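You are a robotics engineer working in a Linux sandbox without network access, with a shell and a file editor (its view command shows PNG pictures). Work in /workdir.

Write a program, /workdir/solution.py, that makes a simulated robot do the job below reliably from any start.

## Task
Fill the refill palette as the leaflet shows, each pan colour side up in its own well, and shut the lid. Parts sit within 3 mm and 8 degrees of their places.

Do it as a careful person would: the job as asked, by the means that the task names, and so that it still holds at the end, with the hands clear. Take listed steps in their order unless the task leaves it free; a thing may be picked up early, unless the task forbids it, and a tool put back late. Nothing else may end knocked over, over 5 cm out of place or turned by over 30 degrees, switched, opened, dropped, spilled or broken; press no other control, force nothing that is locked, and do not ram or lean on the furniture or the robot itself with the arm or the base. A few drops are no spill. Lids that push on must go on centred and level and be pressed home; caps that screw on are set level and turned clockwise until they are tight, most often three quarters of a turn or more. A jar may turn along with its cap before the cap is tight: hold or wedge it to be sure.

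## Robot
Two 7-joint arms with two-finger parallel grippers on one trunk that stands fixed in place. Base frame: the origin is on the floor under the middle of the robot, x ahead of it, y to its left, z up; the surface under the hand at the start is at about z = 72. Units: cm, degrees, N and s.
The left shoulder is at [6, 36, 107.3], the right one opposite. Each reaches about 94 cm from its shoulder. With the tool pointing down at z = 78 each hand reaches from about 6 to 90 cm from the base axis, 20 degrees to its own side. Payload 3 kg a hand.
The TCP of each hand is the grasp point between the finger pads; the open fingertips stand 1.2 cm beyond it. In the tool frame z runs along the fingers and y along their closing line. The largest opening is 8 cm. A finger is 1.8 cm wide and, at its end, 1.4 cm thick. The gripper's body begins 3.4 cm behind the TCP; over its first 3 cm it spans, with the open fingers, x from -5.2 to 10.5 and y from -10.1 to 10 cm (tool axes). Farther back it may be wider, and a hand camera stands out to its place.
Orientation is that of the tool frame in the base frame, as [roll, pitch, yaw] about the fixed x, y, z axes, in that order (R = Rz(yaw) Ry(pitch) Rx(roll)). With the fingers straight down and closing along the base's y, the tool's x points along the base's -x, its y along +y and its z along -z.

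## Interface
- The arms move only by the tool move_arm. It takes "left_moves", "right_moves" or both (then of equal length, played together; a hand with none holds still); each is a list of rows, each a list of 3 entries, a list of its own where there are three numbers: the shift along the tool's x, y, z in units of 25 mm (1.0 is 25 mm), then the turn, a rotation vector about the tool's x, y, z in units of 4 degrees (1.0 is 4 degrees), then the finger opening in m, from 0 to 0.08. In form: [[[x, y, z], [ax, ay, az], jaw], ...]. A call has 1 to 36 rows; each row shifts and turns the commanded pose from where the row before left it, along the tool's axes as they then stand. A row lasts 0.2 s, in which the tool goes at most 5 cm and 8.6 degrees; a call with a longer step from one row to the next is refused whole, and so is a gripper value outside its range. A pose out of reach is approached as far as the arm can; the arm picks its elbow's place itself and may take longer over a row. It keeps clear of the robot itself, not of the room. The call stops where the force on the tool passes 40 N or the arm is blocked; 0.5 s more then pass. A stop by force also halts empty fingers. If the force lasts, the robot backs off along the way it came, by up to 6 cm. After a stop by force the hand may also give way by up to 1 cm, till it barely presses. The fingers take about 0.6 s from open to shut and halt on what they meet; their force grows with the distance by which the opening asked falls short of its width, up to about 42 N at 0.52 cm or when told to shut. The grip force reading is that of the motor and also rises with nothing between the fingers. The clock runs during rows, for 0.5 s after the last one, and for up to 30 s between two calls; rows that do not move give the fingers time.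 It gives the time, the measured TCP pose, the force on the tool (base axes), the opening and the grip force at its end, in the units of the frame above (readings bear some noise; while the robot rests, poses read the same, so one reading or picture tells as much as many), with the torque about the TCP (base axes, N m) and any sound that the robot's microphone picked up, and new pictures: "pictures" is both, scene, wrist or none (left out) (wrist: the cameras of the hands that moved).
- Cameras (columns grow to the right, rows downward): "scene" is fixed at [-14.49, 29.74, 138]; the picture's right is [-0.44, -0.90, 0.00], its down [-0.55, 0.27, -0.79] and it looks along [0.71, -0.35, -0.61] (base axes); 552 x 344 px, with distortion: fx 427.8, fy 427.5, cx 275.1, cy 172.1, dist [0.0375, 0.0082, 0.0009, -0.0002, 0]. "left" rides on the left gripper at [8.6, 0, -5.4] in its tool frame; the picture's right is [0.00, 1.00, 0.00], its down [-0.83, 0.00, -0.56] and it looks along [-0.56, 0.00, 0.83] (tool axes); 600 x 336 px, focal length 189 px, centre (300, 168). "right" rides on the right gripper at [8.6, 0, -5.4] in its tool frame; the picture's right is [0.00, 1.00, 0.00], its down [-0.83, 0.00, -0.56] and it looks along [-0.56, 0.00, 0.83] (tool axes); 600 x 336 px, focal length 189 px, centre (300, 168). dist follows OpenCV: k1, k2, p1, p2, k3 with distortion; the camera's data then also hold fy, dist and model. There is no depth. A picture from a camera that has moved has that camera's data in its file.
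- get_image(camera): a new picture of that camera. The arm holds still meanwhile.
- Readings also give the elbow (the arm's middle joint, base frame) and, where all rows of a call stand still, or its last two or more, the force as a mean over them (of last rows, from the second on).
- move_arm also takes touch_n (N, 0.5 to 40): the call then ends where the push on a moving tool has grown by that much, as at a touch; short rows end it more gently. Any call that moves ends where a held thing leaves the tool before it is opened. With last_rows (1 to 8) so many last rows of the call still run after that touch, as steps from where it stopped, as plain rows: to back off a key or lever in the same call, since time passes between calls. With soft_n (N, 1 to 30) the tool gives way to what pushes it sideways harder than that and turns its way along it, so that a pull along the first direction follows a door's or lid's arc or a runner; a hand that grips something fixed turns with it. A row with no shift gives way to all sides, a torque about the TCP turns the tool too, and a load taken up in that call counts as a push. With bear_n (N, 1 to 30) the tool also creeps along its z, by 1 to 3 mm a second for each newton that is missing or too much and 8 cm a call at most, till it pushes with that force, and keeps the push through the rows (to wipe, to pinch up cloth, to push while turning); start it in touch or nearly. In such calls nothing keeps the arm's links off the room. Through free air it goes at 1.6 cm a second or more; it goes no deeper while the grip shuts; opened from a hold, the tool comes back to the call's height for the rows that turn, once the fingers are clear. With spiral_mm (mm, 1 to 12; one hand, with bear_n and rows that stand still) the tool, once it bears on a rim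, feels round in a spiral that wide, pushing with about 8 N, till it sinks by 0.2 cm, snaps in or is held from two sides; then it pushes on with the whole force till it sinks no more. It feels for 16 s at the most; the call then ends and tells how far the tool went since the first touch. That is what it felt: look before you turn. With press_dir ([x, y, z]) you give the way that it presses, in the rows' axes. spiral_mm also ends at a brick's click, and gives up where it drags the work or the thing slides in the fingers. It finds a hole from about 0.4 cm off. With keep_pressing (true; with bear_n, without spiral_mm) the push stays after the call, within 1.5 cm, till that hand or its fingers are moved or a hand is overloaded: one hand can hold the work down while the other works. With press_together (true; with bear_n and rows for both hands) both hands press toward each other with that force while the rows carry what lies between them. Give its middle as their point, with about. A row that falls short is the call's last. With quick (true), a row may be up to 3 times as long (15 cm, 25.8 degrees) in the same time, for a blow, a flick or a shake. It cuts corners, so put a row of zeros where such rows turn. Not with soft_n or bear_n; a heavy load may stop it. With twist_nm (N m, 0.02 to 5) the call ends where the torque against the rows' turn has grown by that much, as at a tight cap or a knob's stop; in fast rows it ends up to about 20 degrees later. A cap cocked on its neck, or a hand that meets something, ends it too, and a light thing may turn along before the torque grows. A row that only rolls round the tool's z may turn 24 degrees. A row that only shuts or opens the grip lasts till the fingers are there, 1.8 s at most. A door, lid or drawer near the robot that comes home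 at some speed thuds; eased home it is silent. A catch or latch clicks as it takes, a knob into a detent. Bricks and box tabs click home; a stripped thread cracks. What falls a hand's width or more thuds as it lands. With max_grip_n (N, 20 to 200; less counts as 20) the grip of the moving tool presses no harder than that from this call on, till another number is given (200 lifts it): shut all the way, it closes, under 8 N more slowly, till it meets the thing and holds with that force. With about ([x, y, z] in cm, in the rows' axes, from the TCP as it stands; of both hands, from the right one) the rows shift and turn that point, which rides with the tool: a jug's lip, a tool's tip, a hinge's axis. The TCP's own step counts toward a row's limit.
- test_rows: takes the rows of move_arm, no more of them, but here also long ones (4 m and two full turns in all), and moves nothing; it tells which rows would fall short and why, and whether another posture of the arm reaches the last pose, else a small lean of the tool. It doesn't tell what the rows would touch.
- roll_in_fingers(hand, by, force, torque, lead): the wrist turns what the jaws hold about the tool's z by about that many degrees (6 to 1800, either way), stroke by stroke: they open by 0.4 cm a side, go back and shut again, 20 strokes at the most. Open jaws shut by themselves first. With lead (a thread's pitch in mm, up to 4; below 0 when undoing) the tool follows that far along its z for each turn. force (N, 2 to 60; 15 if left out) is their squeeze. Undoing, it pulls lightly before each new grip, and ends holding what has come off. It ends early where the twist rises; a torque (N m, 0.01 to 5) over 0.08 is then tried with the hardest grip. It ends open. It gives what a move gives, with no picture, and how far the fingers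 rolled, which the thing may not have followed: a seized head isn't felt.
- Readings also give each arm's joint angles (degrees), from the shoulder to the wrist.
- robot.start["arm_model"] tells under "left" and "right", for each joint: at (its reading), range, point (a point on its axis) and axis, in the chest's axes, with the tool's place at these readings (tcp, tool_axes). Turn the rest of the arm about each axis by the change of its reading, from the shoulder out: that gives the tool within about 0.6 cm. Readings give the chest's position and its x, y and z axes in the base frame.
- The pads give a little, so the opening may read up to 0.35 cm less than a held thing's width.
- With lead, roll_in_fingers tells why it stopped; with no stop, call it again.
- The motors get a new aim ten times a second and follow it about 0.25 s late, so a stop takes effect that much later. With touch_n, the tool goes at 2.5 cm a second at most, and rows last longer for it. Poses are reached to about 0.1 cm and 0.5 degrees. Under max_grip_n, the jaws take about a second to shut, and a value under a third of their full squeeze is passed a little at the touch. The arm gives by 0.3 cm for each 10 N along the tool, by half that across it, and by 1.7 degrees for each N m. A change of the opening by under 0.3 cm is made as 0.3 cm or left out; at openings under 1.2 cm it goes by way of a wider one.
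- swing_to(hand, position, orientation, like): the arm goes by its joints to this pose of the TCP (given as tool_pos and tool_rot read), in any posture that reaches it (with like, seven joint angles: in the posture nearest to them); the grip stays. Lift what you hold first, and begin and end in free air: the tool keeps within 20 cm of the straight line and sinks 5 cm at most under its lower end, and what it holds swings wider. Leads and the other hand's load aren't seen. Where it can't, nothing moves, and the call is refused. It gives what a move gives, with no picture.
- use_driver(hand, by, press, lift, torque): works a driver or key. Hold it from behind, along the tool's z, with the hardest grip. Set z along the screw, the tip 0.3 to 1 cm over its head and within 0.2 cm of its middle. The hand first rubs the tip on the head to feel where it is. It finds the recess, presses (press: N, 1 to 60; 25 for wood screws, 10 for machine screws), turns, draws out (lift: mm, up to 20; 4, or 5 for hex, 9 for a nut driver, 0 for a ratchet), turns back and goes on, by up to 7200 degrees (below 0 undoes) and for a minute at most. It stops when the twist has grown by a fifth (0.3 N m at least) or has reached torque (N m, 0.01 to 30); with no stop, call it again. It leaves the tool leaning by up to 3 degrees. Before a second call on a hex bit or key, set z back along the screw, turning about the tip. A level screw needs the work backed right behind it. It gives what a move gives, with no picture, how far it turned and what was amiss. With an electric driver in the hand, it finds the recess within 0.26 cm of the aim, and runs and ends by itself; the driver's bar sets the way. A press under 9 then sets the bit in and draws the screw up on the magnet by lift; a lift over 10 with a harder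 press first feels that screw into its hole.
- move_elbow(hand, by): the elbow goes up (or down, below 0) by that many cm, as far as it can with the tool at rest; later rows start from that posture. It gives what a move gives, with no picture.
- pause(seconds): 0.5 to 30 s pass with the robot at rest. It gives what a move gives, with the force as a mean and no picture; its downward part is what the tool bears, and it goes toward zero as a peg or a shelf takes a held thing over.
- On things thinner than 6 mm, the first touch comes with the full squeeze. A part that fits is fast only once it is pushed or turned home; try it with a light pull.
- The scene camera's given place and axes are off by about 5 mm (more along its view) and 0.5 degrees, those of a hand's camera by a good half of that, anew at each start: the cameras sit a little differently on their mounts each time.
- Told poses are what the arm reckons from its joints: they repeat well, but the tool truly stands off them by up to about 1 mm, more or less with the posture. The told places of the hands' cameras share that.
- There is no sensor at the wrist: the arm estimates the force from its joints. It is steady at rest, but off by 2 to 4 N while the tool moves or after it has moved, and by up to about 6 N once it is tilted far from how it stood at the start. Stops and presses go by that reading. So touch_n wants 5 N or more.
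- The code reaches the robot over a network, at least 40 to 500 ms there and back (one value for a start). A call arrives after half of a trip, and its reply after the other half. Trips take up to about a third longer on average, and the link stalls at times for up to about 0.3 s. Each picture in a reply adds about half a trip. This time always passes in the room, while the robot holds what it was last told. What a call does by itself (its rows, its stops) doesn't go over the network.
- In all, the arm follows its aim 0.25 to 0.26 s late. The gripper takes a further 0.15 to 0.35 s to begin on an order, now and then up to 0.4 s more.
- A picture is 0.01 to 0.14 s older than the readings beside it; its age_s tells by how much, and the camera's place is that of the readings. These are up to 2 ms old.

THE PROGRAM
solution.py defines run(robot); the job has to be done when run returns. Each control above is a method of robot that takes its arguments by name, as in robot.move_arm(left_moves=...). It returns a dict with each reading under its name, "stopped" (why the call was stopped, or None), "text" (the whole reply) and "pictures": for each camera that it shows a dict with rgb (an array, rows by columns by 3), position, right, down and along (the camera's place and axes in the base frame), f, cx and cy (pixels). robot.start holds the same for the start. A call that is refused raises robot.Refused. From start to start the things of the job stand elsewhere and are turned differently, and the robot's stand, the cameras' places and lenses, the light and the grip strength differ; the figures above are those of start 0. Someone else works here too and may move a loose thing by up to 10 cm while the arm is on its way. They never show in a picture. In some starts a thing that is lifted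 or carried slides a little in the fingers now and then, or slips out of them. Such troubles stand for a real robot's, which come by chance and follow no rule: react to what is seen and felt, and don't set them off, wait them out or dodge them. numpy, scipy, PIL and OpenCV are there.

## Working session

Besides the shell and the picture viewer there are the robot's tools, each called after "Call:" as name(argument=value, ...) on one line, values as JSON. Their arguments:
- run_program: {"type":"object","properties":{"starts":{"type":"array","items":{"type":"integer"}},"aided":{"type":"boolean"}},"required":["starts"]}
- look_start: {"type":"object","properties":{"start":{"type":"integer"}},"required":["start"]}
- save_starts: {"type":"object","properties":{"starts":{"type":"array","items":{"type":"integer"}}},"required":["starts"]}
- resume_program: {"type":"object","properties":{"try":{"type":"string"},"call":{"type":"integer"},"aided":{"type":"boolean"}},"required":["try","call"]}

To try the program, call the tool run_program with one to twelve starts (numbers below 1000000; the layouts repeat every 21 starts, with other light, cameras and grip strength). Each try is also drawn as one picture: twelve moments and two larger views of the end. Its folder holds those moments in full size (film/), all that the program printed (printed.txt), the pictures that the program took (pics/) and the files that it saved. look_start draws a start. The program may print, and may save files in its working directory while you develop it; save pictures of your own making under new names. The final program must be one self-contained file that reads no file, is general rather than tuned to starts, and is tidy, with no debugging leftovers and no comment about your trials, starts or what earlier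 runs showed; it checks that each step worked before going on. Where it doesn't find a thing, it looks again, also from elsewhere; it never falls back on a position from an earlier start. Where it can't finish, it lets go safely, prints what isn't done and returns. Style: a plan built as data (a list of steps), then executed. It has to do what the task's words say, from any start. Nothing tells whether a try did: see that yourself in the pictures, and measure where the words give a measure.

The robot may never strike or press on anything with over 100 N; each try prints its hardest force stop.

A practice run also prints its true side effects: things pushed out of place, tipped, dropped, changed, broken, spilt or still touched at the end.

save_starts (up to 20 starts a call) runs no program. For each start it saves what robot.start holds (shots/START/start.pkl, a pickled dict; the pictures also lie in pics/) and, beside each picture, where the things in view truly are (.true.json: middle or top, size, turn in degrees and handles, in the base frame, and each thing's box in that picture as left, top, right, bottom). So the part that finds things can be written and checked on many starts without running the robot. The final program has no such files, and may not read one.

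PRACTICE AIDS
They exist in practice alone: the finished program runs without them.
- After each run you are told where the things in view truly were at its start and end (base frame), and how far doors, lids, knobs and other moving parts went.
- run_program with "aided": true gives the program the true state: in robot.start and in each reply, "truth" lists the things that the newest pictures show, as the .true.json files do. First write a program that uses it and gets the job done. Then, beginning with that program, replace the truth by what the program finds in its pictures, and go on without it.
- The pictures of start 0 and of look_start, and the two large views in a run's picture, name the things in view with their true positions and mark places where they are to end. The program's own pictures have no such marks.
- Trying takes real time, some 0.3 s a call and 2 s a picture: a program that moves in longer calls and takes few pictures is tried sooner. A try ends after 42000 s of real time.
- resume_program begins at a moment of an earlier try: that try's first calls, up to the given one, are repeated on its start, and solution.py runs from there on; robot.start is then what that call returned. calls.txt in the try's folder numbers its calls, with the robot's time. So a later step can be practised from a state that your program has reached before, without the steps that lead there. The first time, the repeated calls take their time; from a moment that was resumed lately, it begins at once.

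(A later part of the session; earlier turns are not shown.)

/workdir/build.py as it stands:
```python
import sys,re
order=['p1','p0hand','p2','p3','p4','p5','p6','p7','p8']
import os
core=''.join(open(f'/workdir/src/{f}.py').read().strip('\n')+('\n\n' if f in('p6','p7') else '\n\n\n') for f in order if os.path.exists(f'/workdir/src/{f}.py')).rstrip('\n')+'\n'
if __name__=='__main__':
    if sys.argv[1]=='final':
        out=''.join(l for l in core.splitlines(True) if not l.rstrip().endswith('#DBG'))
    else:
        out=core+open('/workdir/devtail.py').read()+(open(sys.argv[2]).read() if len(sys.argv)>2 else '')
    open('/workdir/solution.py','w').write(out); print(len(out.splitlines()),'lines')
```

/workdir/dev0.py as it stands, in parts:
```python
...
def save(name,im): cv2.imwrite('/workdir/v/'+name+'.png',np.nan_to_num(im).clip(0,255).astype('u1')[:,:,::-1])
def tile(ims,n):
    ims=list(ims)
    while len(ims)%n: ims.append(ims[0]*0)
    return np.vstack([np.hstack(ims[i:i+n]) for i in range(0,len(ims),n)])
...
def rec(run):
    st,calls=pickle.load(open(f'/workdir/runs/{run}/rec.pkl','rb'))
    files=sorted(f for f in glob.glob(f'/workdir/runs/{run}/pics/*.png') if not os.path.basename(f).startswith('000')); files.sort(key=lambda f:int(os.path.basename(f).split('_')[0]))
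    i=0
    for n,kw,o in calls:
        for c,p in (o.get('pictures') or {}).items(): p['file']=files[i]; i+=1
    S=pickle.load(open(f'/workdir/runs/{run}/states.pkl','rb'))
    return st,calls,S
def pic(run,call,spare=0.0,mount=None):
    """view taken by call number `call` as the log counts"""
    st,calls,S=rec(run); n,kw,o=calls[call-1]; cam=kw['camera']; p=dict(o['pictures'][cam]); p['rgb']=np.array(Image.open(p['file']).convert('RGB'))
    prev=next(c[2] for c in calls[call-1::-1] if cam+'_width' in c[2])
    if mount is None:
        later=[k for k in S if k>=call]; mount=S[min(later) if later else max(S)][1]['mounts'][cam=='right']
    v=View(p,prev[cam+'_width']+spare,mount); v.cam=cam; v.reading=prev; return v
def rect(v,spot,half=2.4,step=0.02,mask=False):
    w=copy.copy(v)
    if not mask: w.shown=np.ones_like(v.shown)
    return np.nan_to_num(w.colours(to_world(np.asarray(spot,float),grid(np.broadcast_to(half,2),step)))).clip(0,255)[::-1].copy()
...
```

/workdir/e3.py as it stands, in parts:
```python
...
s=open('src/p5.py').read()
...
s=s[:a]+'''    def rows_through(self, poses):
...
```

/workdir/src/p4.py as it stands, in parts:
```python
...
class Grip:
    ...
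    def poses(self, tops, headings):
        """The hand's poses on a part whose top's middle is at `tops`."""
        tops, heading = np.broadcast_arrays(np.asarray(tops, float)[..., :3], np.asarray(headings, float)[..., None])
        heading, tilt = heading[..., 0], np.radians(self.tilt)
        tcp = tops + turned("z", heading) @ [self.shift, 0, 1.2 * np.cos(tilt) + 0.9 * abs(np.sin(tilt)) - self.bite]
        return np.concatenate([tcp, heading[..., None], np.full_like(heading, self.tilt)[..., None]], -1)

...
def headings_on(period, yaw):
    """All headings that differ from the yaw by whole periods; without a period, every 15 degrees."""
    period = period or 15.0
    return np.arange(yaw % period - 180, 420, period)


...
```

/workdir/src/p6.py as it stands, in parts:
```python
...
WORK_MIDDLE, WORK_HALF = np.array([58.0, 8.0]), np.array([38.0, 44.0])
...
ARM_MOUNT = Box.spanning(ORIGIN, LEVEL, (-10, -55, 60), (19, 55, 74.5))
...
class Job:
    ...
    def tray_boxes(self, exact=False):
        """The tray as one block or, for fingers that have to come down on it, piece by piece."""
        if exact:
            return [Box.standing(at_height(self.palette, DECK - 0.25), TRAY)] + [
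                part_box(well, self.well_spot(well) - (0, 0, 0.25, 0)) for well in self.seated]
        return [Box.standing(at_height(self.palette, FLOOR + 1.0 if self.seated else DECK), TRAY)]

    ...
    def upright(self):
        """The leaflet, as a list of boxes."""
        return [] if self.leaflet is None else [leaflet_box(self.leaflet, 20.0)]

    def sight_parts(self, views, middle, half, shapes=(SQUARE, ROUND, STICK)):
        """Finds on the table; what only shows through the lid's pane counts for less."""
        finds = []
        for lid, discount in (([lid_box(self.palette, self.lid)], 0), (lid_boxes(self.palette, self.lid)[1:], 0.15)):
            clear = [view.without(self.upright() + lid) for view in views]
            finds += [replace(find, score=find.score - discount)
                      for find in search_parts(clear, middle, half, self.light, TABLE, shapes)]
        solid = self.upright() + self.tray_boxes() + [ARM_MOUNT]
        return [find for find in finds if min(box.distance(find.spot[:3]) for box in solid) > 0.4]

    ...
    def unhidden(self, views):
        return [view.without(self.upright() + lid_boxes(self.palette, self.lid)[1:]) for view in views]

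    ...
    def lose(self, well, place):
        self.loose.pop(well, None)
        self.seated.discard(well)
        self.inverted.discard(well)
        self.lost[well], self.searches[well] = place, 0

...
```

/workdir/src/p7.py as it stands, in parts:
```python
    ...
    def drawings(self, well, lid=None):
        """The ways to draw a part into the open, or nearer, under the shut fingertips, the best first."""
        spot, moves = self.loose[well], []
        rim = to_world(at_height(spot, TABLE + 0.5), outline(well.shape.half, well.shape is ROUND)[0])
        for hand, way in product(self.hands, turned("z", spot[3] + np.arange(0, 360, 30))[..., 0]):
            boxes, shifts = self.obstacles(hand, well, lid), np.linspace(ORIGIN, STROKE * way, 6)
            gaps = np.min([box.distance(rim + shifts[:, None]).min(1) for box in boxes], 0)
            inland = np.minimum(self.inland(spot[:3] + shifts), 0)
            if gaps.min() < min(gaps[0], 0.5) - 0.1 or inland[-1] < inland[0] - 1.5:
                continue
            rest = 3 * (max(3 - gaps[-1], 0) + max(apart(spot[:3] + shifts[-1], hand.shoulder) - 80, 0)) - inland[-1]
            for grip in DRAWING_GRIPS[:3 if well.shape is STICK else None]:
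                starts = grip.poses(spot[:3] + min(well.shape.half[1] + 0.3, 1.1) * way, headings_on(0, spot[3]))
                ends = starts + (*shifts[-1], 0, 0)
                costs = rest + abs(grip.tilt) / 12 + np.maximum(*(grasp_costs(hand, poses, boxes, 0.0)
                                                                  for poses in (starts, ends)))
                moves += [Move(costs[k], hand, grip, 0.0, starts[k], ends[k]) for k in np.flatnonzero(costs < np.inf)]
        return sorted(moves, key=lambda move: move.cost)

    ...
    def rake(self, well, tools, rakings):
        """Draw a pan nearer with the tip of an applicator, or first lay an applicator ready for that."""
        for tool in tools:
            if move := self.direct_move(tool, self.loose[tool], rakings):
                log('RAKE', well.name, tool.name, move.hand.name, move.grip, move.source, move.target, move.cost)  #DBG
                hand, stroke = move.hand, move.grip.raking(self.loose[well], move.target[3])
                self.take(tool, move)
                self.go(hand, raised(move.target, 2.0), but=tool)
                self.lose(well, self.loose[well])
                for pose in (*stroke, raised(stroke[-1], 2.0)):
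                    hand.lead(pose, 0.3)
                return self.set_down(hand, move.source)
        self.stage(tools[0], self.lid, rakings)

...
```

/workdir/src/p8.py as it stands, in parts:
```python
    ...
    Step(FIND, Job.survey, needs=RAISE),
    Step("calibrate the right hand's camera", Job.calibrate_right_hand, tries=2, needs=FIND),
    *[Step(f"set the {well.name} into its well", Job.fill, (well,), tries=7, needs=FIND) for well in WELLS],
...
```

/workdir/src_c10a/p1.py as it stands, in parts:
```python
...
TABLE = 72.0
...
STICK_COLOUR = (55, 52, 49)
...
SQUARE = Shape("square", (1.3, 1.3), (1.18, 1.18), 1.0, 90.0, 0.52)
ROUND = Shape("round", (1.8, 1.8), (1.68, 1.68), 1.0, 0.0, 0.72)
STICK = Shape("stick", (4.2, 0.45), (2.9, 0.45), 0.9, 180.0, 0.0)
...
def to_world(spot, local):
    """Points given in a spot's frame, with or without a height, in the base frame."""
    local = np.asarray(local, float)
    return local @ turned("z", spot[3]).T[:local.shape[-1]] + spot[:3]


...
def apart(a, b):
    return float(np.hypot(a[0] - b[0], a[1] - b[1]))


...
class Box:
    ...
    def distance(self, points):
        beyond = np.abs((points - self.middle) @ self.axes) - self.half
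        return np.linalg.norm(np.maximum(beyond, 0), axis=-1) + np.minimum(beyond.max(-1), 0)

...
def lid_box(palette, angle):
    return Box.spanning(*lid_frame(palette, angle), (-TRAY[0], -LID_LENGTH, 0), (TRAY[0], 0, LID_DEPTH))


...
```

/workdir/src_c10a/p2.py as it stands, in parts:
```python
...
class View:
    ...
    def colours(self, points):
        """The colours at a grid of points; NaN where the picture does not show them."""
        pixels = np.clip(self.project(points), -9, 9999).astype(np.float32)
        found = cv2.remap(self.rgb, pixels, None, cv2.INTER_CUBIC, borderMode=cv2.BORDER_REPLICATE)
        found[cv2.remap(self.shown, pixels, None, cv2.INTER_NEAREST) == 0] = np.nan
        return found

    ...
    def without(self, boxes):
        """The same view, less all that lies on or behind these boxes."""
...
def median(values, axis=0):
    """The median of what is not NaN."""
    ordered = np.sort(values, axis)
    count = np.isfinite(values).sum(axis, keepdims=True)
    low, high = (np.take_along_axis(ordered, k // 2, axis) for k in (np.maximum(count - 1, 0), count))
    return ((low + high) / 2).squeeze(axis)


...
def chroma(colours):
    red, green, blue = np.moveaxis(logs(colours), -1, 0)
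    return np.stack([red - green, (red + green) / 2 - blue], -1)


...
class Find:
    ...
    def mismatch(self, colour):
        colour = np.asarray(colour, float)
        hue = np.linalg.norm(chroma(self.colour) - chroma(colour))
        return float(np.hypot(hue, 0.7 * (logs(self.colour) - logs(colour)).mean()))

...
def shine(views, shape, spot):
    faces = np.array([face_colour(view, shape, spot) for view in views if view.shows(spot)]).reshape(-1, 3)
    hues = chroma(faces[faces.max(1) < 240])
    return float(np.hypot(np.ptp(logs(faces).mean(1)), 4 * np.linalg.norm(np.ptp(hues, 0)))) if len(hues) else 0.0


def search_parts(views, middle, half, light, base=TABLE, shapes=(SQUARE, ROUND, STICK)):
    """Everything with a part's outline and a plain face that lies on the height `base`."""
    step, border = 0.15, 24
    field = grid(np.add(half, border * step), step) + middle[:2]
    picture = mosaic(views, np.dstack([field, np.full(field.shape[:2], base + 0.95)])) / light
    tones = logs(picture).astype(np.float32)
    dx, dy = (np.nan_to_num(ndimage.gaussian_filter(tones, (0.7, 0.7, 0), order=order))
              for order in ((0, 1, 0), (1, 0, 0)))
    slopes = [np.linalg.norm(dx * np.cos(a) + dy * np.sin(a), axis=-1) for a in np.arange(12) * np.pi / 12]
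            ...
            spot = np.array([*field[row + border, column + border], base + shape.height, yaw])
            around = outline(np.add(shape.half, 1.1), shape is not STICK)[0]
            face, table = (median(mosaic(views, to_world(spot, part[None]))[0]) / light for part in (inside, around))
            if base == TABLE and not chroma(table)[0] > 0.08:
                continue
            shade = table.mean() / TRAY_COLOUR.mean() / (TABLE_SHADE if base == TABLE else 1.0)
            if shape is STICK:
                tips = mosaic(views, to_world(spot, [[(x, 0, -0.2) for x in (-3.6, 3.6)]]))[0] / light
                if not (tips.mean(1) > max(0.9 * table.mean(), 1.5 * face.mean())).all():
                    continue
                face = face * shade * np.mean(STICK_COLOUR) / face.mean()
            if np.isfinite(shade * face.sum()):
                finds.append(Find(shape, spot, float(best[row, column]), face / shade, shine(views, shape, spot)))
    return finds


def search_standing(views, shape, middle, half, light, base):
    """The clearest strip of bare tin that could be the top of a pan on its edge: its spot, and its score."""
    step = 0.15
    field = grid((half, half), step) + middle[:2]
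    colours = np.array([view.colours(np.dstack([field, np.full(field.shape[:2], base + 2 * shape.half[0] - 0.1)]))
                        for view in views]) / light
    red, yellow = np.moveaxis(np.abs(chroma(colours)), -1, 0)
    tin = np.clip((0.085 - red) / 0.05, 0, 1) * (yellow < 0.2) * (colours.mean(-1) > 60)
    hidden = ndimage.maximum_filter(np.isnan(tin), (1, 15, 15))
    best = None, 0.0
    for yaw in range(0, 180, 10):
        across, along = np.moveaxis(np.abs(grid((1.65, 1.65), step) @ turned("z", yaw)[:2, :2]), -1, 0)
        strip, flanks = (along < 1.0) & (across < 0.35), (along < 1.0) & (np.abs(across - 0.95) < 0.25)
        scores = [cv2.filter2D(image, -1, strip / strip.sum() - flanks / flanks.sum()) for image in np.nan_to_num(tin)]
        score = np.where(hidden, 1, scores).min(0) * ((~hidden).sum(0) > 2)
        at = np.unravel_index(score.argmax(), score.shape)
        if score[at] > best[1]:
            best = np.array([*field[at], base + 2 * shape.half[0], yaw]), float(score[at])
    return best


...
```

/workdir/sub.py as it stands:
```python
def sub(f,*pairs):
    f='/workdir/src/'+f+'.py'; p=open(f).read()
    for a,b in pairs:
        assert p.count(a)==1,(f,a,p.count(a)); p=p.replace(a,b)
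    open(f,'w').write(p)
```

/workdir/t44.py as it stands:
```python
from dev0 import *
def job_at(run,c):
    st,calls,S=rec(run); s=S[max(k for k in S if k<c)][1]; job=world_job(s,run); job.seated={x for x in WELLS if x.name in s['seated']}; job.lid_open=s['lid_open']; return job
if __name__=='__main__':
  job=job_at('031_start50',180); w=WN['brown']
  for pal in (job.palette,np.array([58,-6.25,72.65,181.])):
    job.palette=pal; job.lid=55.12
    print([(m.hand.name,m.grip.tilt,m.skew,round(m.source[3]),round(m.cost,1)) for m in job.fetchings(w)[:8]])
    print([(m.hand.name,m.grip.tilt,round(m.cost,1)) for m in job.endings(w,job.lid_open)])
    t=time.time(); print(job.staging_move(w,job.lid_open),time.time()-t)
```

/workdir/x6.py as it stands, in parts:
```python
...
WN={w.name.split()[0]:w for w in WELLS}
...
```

```bash
cd /workdir && W=200 ./lg 036_start73 52 62 'play|held'; W=200 ./lg 036_start73 79 82 play;  W=200 ./lg 036_start73 97 100 play; W=200 ./lg 036_start73 122 125 play; W=150 ./lg 037_start68 20 82 'down|sits|seated|held|TROUBLE|fit stick'
```

```text
[52] play left 4 [40.08 10.74 73.69 219.37 42.1] err [-0.01 -0. 0.02 -0.27 0.1] 1.95 [-1.4, 0.0, -2.0] t 493.80 sw -0.81 ey 25.28 twist -11.86 
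[53] held [0.94 -0.01 1.93 0.27] [-0.01 -0. 0.03 -0.27 0.1]
[54] play left 3 [40.07 10.77 76.34 219.53 41.9] err [-0.02 0.03 -0.03 -0.1 -0.1] 0.93 [-1.7, 1.2, -0.7] t 496.90 sw -0.99 ey 26.01 twist -11.41 
[57] play left 33 [84.43 5.43 78.16 0.06 24.9] err [0.02 0.02 -0. 0.13 -0.1] 0.93 [-2.4, -0.2, -1.0] t 505.70 sw 12.66 ey 26.20 twist 11.53 
[58] play left 7 [84.48 5.46 76.17 -0.44 24.9] err [0.07 0.05 0.01 -0.37 -0.1] 0.90 [-1.4, -1.4, -0.3] t 507.70 sw 12.85 ey 26.01 twist 11.37 
[59] play left 17 [79.93 5.44 74.77 0.03 24.8] err [0.02 0.02 0.01 0.1 -0.2] 0.90 [-1.6, -1.7, -1.6] t 511.60 sw 8.59 ey 26.10 twist 14.93 
[60] play left 7 [79.8 5.44 76.8 0.06 25.1] err [-0.11 0.02 0.04 0.13 0.1] 0.90 [-0.6, 0.0, -5.1] t 513.60 sw 8.68 ey 26.39 twist 15.21 
[62] play left 34 [40.31 10.86 76.38 220. 42.3] err [-0.01 0.09 0.01 -0.02 0.3] 0.90 [-1.8, 0.6, -2.4] t 521.70 sw -3.53 ey 24.90 twist -12.82 
[79] play left 4 [88.27 5.95 75.16 -1.85 48.1] err [0.02 0. -0.01 0.42 0.1] 0.00 [-1.2, -1.0, -2.0] t 553.80 sw 0.41 ey 26.00 twist 16.30 
[80] play left 8 [88.36 5.9 74.48 -2.4 48.2] err [0.11 -0.05 0.26 -0.13 0.2] 0.00 [-2.8, -1.3, 0.9] t 555.90 sw 1.64 ey 26.10 twist 15.57 
[81] play left 12 [84.77 8.18 73.49 -2.55 48.8] err [0.21 -0.12 -0.99 -0.15 0.6] 0.00 [5.7, -4.5, 7.9] t 558.90 sw -15.67 ey 24.59 twist 18.58 
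[82] play left 4 [84.51 8.35 76.42 -2.7 48.1] err [-0.26 0.17 -0.77 -0.15 -0.7] 0.00 [-0.4, -0.7, -3.6] t 560.30 sw -14.05 ey 24.50 twist 19.36 
[97] play left 4 [88.42 5.58 75.15 -3.7 48.] err [0.02 0.08 -0.02 0.01 0.] 0.00 [-1.7, 0.2, -2.2] t 586.20 sw -3.47 ey 25.60 twist 14.26 
[98] play left 7 [88.43 5.49 74.5 -3.75 48.3] err [0.03 -0.01 0.28 -0.04 0.3] 0.00 [-0.7, -1.6, -1.0] stopped in row 7 (left hand): the force on the tool changed by as much as was asked; the commanded
[99] play left 12 [84.2 5.74 73.5 -3.83 48.9] err [0.26 -0.04 -1. -0.08 0.6] 0.00 [4.9, 1.9, 4.8] t 591.50 sw -21.74 ey 22.71 twist 14.71 
[100] play left 4 [83.89 5.78 76.8 -3.8 48.4] err [-0.31 0.04 -0.4 0.03 -0.5] 0.00 [-1.6, -1.1, -1.1] t 592.80 sw -19.69 ey 22.31 twist 14.78 
[122] play left 4 [88.02 4.94 75.31 -26.9 40.2] err [0.02 -0.08 0.11 0.09 0.2] 0.00 [-0.6, -0.7, -1.2] t 641.70 sw 5.34 ey 25.01 twist -0.04 
[123] play left 8 [88.08 5.02 74.53 -26.8 40.1] err [0.08 -0. 0.28 0.19 0.1] 0.00 [-2.8, 0.1, -0.6] stopped in row 8 (left hand): the force on the tool changed by as much as was asked; the commanded p
[124] play left 12 [84.01 3.76 74.51 -26.77 40.6] err [0.21 0.13 -0.02 0.03 0.5] 0.00 [1.0, -0.7, 3.6] t 646.90 sw 4.77 ey 24.31 twist 1.36 
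[125] play left 4 [83.85 3.66 77.64 -27.29 40.2] err [-0.16 -0.1 -0.57 -0.52 -0.4] 0.00 [-2.3, -0.3, -3.5] t 648.20 sw 5.62 ey 24.71 twist 3.15 
[23] fit stick [52.15 5.85 72.9 154.77] [-0.08 0.03] 0.31 [1. 0.92 1. 0.92] -0.03
[29] held [-0.08 -0.03 0.76 180.27] [0.06 -0.07 -0.02 -0.27 0.]
[32] fit stick [61.14 -0.41 75.55 10.23] [-0. -0.] 0.13 [1. 0.92 1. 0.92] -0.00
[32] held now [-0.08 0. 0.76 0.13] [-0. 0. -0. 0.13]
[37] down [0.04 -0.02 0.06 0.31 0.2] (0, 0) 0.05
[40] fit stick [61.29 -0.25 73.55 190.49] [-0.05 -0.1] 0.31 [1. 1. 0.92 1.] -0.01
[40] sits first applicator (([-0.05, -0.1 , 0.]), 0.31375413415855746)
[47] fit stick [49.04 -2.74 73.55 189.83] [0.85 0.18] -0.34 [0.08 1. 0. 0.83] -0.02
[47] fit stick [49.55 -2.66 73.55 189.38] [0.33 0.19] -0.80 [0.17 0.83 0.25 0.] -0.02
[47] fit stick [49.97 -2.58 73.55 189.95] [-0.1 0.19] -0.22 [0.58 1. 0. 1.] -0.05
[47] seated? second applicator [] False
[72] fit stick [49.01 -2.75 73.55 190.04] [0.88 0.2] -0.07 [0.92 1. 0. 0.75] -0.06
[72] fit stick [49.86 -2.71 73.55 190.07] [0.04 0.3] -0.04 [0.08 1. 0.08 0.] -0.08
[72] fit stick [49.92 -2.54 73.55 189.96] [-0.05 0.15] -0.15 [0. 0.83 0.08 0.83] -0.01
[72] fit stick [50.64 -2.74 73.55 190.05] [-0.73 0.47] -0.06 [0.25 0. 0.08 1.] 0.02
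[72] seated? second applicator [0.88 0.2] False
[81] fit stick [49.2 -2.92 73.55 190.15] [0.7 0.4] -0.02 [0.08 0. 0.5 1.] 0.03
[81] fit stick [49.4 -2.75 73.55 190.18] [0.47 0.27] 0.01 [0.42 1. 0.33 0.] -0.05
[81] fit stick [50.19 -2.51 73.55 190.46] [-0.35 0.17] 0.29 [0.08 1. 0. 0.08] 0.02
[81] fit stick [50.76 -2.46 73.55 189.65] [-0.92 0.22] -0.52 [0. 0.67 0.25 0.75] -0.09
[81] seated? second applicator [] False
```

```bash
cd /workdir && python - <<'E'
from sub import sub
sub('p7',('grip.poses(spot[:3] + min(well.shape.half[1] + 0.3, 1.1) * way, headings_on(0, spot[3]))','grip.poses(spot[:3] + 0.72 * way, headings_on(0, spot[3]))'),
('''                self.lose(well, self.loose[well])
                for pose in''','''                self.lose(well, self.loose[well])
                hand.mishaps.append(move.target)
                for pose in'''))
E
cat > t48.py <<'E'
from t44 import *
run='032_start68'; st,calls,S=rec(run)
job=job_at(run,50); w=WN['first']; place=np.array([38.36,-24.32,72.9,0])
cs=[c for c in range(1,34) if calls[c-1][0]=='get_image']; views=[pic(run,c) for c in cs]
clear=[v.without(job.upright()+[lid_box(job.palette,job.lid)]) for v in views]
ims=[rect(v,place,6,0.08,True) for v in job.unhidden(views)]+[rect(v,place,6,0.08,True) for v in clear]
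print([(f.spot.round(1),round(f.score,2),round(f.mismatch(w.colour),2)) for f in job.sight_parts(views,WORK_MIDDLE,WORK_HALF,(STICK,))])
save('a',tile([i for i in ims if i.any()],6))
E
python t48.py; grep -h "found" runs/0[23]*/log.txt | awk '{print $1}' | head -0; for d in runs/03[12]*; do grep -m2 "found \[" $d/log.txt | tail -1 | grep -o "': (" | wc -l; done | tr '\n' ' '
```

```text
[(array([ 36.6,  13.6,  72.9, 130. ]), 0.55, 0.0), (array([ 36.6,  13.6,  72.9, 130. ]), 0.4, 0.0)]
16 16 16 16 16 16 16 16 16 16 16 16 16 16 16 16 16 16 15 16 15 16 16 16 
```

View /workdir/v/a.png

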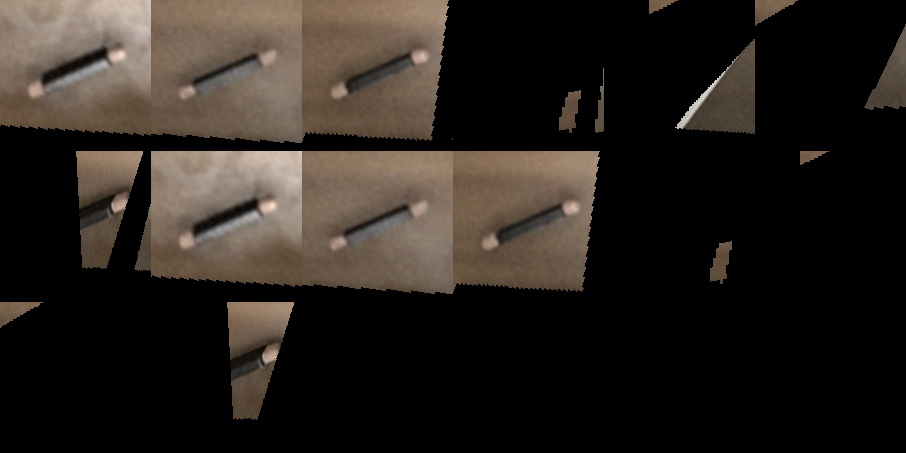

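```bash
cd /workdir && cat > t49.py <<'E'
from t44 import *
import dev0,inspect
src=open('src/p2.py').read(); a=src.index('def search_parts'); b=src.index('def search_standing')
src=src[a:b].replace("                if not (tips.mean(1) >","                OUT.append((spot,best[row,column],tips.mean(1).min()/table.mean(),tips.mean(1).min()/face.mean(),face.mean()/table.mean(),np.linalg.norm(chroma(face)-chroma(np.array(STICK_COLOUR,float)))))\n                if not (tips.mean(1) >")
dev0.OUT=[]; exec(src,dev0.__dict__)
for d in sorted(glob.glob('runs/03[12]*')+glob.glob('runs/026*')):
    run=os.path.basename(d); st,calls,S=rec(run)
    c1=[k for k in S if 'right hand' in S[k][0]][0]; job=job_at(run,c1+1)
    views=[pic(run,c) for c in range(1,c1+1) if calls[c-1][0]=='get_image']
    dev0.OUT.clear(); job.sight_parts(views,WORK_MIDDLE,WORK_HALF,(STICK,))
    solid = job.upright() + job.tray_boxes() + [ARM_MOUNT]
    seen=[]
    for o in sorted(dev0.OUT,key=lambda o:-o[1]):
        if o[2]>0.85 and o[3]>1.1 and o[5]<0.4 and all(apart(o[0],s[0])>2 for s in seen) and min(b.distance(o[0][:3]) for b in solid)>.4: seen.append(o)
    print(run[9:],' | '.join('%.2f %.2f %.2f %.2f %.2f'%o[1:] for o in seen[:4]),flush=True)
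E
python t49.py
```

```text
20 0.57 1.83 4.56 0.40 0.05 | 0.52 1.54 2.75 0.56 0.01 | 0.40 1.11 1.70 0.65 0.24 | 0.33 1.09 1.11 0.98 0.33
21 0.58 1.59 4.11 0.39 0.05 | 0.58 1.61 4.45 0.36 0.07 | 0.30 0.91 1.50 0.60 0.06
22 0.56 1.73 4.52 0.38 0.04 | 0.55 1.60 4.16 0.38 0.02
24 0.56 1.58 3.82 0.41 0.05 | 0.43 1.15 1.94 0.59 0.03 | 0.27 0.92 1.11 0.84 0.28
28 0.58 1.59 4.80 0.33 0.03 | 0.58 1.38 3.62 0.38 0.02 | 0.33 0.88 1.37 0.64 0.04 | 0.31 0.94 1.12 0.84 0.12
30 0.63 1.74 4.30 0.41 0.06 | 0.59 1.74 4.55 0.38 0.03
39 0.61 1.65 4.83 0.34 0.04 | 0.59 1.53 3.51 0.44 0.01 | 0.30 1.05 1.56 0.68 0.13
44 0.64 1.28 2.81 0.45 0.04 | 0.60 1.44 3.17 0.46 0.02 | 0.29 1.04 1.11 0.94 0.28 | 0.27 1.26 1.51 0.84 0.21
46 0.56 1.66 4.28 0.39 0.04 | 0.52 1.80 5.43 0.33 0.01 | 0.28 0.99 1.16 0.85 0.25 | 0.27 1.48 1.67 0.89 0.28
47 0.57 1.63 4.06 0.40 0.06 | 0.46 1.79 1.81 0.99 0.07 | 0.30 1.16 1.17 1.00 0.20 | 0.29 0.94 1.19 0.79 0.10
48 0.54 1.66 4.95 0.34 0.04 | 0.51 1.56 4.63 0.34 0.01 | 0.37 1.13 1.19 0.95 0.23
50 0.60 1.53 3.28 0.47 0.03 | 0.50 1.48 2.12 0.70 0.03 | 0.27 1.28 1.41 0.91 0.26 | 0.26 0.91 1.11 0.82 0.31
52 0.57 1.28 3.17 0.40 0.04 | 0.55 1.63 1.89 0.86 0.03 | 0.30 1.00 1.30 0.77 0.22
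53 0.59 1.72 3.81 0.45 0.02 | 0.57 1.52 4.83 0.32 0.02 | 0.36 1.28 1.11 1.15 0.26 | 0.31 0.96 1.42 0.68 0.38
54 0.59 1.50 3.63 0.41 0.02 | 0.53 1.66 4.29 0.39 0.04 | 0.39 1.12 1.15 0.97 0.36 | 0.29 1.00 1.12 0.90 0.29
55 0.59 1.48 3.62 0.41 0.03 | 0.58 1.64 3.94 0.42 0.01 | 0.26 1.06 1.13 0.94 0.35 | 0.26 1.06 1.17 0.90 0.28
56 0.62 1.67 3.50 0.48 0.03 | 0.56 1.47 3.20 0.46 0.05 | 0.37 0.97 1.49 0.65 0.30 | 0.31 0.90 1.39 0.65 0.33
59 0.59 1.28 2.40 0.53 0.04 | 0.58 1.61 3.87 0.42 0.03 | 0.37 1.09 1.24 0.88 0.38 | 0.29 0.96 1.31 0.73 0.29
61 0.56 1.30 2.08 0.63 0.03 | 0.55 1.63 2.99 0.54 0.02 | 0.33 0.88 1.48 0.60 0.06
57 0.56 1.75 4.97 0.35 0.05 | 0.51 1.77 5.72 0.31 0.07 | 0.34 0.89 1.28 0.70 0.39
58 0.59 1.70 4.07 0.42 0.09 | 0.58 1.82 5.05 0.36 0.04 | 0.33 0.95 1.24 0.76 0.24 | 0.32 1.16 1.21 0.96 0.40
63 0.55 1.69 4.18 0.41 0.04 | 0.53 1.47 3.84 0.38 0.03 | 0.36 0.95 1.13 0.84 0.27 | 0.33 1.06 1.47 0.72 0.10
64 0.58 1.58 3.41 0.46 0.03 | 0.50 1.22 3.26 0.37 0.06 | 0.32 0.99 1.11 0.90 0.30 | 0.28 1.02 1.20 0.84 0.22
66 0.54 1.47 3.61 0.41 0.04 | 0.52 1.36 2.99 0.45 0.01 | 0.34 0.95 1.12 0.85 0.23 | 0.33 1.22 1.23 0.99 0.34
67 0.57 1.75 5.57 0.31 0.02 | 0.57 1.63 3.90 0.42 0.05 | 0.28 0.97 1.16 0.84 0.17 | 0.27 1.04 1.35 0.77 0.28
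68 0.55 1.54 4.01 0.38 0.00 | 0.44 0.87 3.09 0.28 0.17 | 0.33 1.13 1.10 1.02 0.10 | 0.29 0.99 1.39 0.71 0.19
70 0.57 1.40 3.86 0.36 0.06 | 0.55 1.51 4.42 0.34 0.08 | 0.32 0.96 1.12 0.86 0.18 | 0.31 1.00 1.21 0.83 0.21
71 0.65 1.39 2.81 0.49 0.02 | 0.28 1.23 1.26 0.98 0.01 | 0.28 1.05 1.13 0.93 0.26
73 0.55 1.26 3.46 0.36 0.07 | 0.55 1.38 1.89 0.73 0.08 | 0.35 1.03 1.41 0.73 0.08
74 0.61 1.69 4.37 0.39 0.06 | 0.54 1.71 5.78 0.30 0.03 | 0.38 1.25 1.16 1.08 0.35 | 0.32 1.37 1.51 0.91 0.30
82 0.56 1.78 3.63 0.49 0.02 | 0.56 0.95 2.47 0.39 0.00 | 0.32 1.06 1.14 0.94 0.30 | 0.31 0.89 1.35 0.66 0.04
```

```bash
cd /workdir && sed -n '/^def median/,/^def peaks/p' src/p2.py && cat > t49.py <<'E'
from t44 import *
import dev0,inspect,warnings
warnings.simplefilter('ignore')
def low(views,points): return np.fmin.reduce([v.colours(points) for v in views])
old=dev0.mosaic
for d in sorted(glob.glob('runs/03[12]*')+glob.glob('runs/026*')):
    run=os.path.basename(d); st,calls,S=rec(run)
    c1=[k for k in S if 'right hand' in S[k][0]][0]; job=job_at(run,c1+1)
    views=[pic(run,c) for c in range(1,c1+1) if calls[c-1][0]=='get_image']
    out=[]
    for dev0.mosaic in (old,low):
        seen=[]
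        for f in sorted(job.sight_parts(views,WORK_MIDDLE,WORK_HALF,(STICK,)),key=lambda f:f.mismatch(STICK_COLOUR)-f.score):
            if all(apart(f.spot,s.spot)>1.9 for s in seen): seen.append(f)
        out.append(' '.join('%.2f%s'%(f.score-f.mismatch(STICK_COLOUR),'*' if any(apart(f.spot,s)<1 for s in job.loose.values()) else '@%.0f,%.0f'%tuple(f.spot[:2])) for f in seen[:3]))
    print(run[9:],'  ||  '.join(out),flush=True)
E
python t49.py
```

```text
def median(values, axis=0):
    """The median of what is not NaN."""
    ordered = np.sort(values, axis)
    count = np.isfinite(values).sum(axis, keepdims=True)
    low, high = (np.take_along_axis(ordered, k // 2, axis) for k in (np.maximum(count - 1, 0), count))
    return ((low + high) / 2).squeeze(axis)


def mosaic(views, points):
    return median(np.array([view.colours(points) for view in views]))


def logs(colours):
    return np.log(np.maximum(colours, 0) + 15.0)


def chroma(colours):
    red, green, blue = np.moveaxis(logs(colours), -1, 0)
    return np.stack([red - green, (red + green) / 2 - blue], -1)


def peaks(score, spacing, least):
20 0.51* 0.35* 0.18@56,-19  ||  0.37* 0.34* 0.31@75,23
21 0.53* 0.50* 0.23@20,-34  ||  0.52* 0.43* 0.20@28,7
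22 0.51* 0.50*  ||  0.53* 0.41* 0.05@22,-25
24 0.49* 0.39*  ||  0.52* 0.50* 0.02@83,-1
28 0.57* 0.56*  ||  0.56*
30 0.57* 0.57* -0.40@95,-14  ||  0.57* 0.48*
39 0.58* 0.57* 0.18@21,29  ||  0.52* 0.48*
44 0.60* 0.58* 0.09@20,-31  ||  0.56* 0.49*
46 0.52* 0.49* 0.02@38,-4  ||  0.50* 0.46*
47 0.51* 0.39*  ||  0.47* 0.46*
48 0.51* 0.50* -0.62@93,-24  ||  0.55* 0.48*
50 0.57* 0.45*  ||  0.47* 0.45*
52 0.53* 0.52*  ||  0.57* 0.54*
53 0.57* 0.55* 0.02@35,5  ||  0.54* 0.29* -0.46@96,-26
54 0.56* 0.49*  ||  0.48* 0.45*
55 0.57* 0.57* -0.43@93,-24  ||  0.57* 0.50* -0.67@93,-21
56 0.58* 0.51*  ||  0.47*
59 0.55* 0.54*  ||  0.56* 0.48*
61 0.53* 0.52*  ||  0.45* 0.30* 0.00@55,-20
57 0.51* 0.45*  ||  0.44* 0.40* 0.15@69,-15
58 0.54* 0.50* 0.22@20,-34  ||  0.58* 0.51*
63 0.51* 0.50*  ||  0.47* 0.44* -0.57@94,-14
64 0.54* 0.44*  ||  0.57* 0.46*
66 0.51* 0.50* -0.42@93,-25  ||  0.48* 0.40* 0.25@49,23
67 0.56* 0.53*  ||  0.54* 0.44* 0.31@53,25
68 0.54*  ||  0.52@39,-24 0.46*
70 0.51* 0.47*  ||  0.58* 0.49* 0.05@70,30
71 0.63*  ||  0.57* 0.30@56,-18
73 0.48* 0.47* 0.04@24,8  ||  0.46* 0.43* 0.12@20,-4
74 0.55* 0.52* 0.07@35,5  ||  0.49* 0.41* -0.74@94,-20
82 0.56* 0.54* 0.04@23,8  ||  0.51* 0.50* 0.10@40,-23
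```

```bash
cd /workdir && grep -E "(SEAT|FOUND|STAGE|TROUBLE).*applicator" runs/032_start71/log.txt | cut -c1-170; grep -n "mosaic(\|sight_parts(" src/*.py | cut -c1-150
```

```text
[476] SEAT first applicator left Grip(tilt=0, shift=0, bite=0.42) [41.65 -0.7  73.68 90.    0.  ] [64.31  0.23 74.33  0.5   0.  ] 7.12
[529] STAGE second applicator right Grip(tilt=0, shift=0, bite=0.72) 0 [ 56.2  -17.95  73.38 365.     0.  ] [ 40.    -8.    73.38 365.     0.  ] 18.33
[569] SEAT second applicator right Grip(tilt=0, shift=0, bite=0.42) [ 40.04  -8.    73.68 184.8    0.  ] [ 53.     0.25  74.33 179.5    0.  ] 6.77
src/p2.py:84:def mosaic(views, points):
src/p2.py:166:    picture = chroma(mosaic(views, np.dstack([field, np.full(field.shape[:2], FLOOR + len(filled) / len(WELLS))])))
src/p2.py:234:    light = median(mosaic(views, to_world(at_height(palette, DECK), places))[0]) / TRAY_COLOUR
src/p2.py:272:    picture = mosaic(views, np.dstack([field, np.full(field.shape[:2], base + 0.95)])) / light
src/p2.py:305:            face, table = (median(mosaic(views, to_world(spot, part[None]))[0]) / light for part in (inside, around))
src/p2.py:310:                tips = mosaic(views, to_world(spot, [[(x, 0, -0.2) for x in (-3.6, 3.6)]]))[0] / light
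src/p2.py:404:    table = median(chroma(mosaic(views, np.dstack([field, np.full(field.shape[:2], TABLE)])) / light).reshape(-1, 2))
src/p6.py:146:    def sight_parts(self, views, middle, half, shapes=(SQUARE, ROUND, STICK)):
src/p6.py:172:        finds = [find for find in self.sight_parts(views, WORK_MIDDLE, WORK_HALF)
```

```bash
cd /workdir && python - <<'E'
from sub import sub
sub('p2',
('''def mosaic(views, points):
    return median(np.array([view.colours(points) for view in views]))
''','''def mosaic(views, points, blend=median):
    return blend(np.array([view.colours(points) for view in views]))
'''),
('def search_parts(views, middle, half, light, base=TABLE, shapes=(SQUARE, ROUND, STICK)):','def search_parts(views, middle, half, light, base=TABLE, shapes=(SQUARE, ROUND, STICK), blend=median):'),
('np.full(field.shape[:2], base + 0.95)])) / light','np.full(field.shape[:2], base + 0.95)]), blend) / light'),
('''            face, table = (median(mosaic(views, to_world(spot, part[None]))[0]) / light for part in (inside, around))
''','''            face, table = (median(mosaic(views, to_world(spot, part[None]), blend)[0]) / light
                           for part in (inside, around))
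'''),
('for x in (-3.6, 3.6)]]))[0] / light','for x in (-3.6, 3.6)]]), blend)[0] / light'),
('''shine(views, shape, spot)))
    return finds
''','''shine(views, shape, spot)))
    if STICK in shapes and blend is median:    # a handle that glints in most views is still dark in one
        finds += [replace(find, score=find.score - 0.15)
                  for find in search_parts(views, middle, half, light, base, (STICK,), np.fmin.reduce)]
    return finds
'''))
sub('p6',
('def sight_parts(self, views, middle, half, shapes=(SQUARE, ROUND, STICK)):','def sight_parts(self, views):'),
('search_parts(clear, middle, half, self.light, TABLE, shapes)]','search_parts(clear, WORK_MIDDLE, WORK_HALF, self.light)]'),
('''        finds = [find for find in self.sight_parts(views, WORK_MIDDLE, WORK_HALF)
                 if all(apart(find.spot, spot) > 1.9 for spot in odd.values())]''','''        finds = [find for find in self.sight_parts(views) if all(apart(find.spot, spot) > 1.9 for spot in odd.values())]'''))
E
python lint.py; python build.py dev; cp -r src src_c10b; df -h /workdir | tail -1
```

```text
2122 lines
attrs never read set()
log/keep set()
2194 lines
/dev/vda        252G  3.7G   78G   5% /
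```

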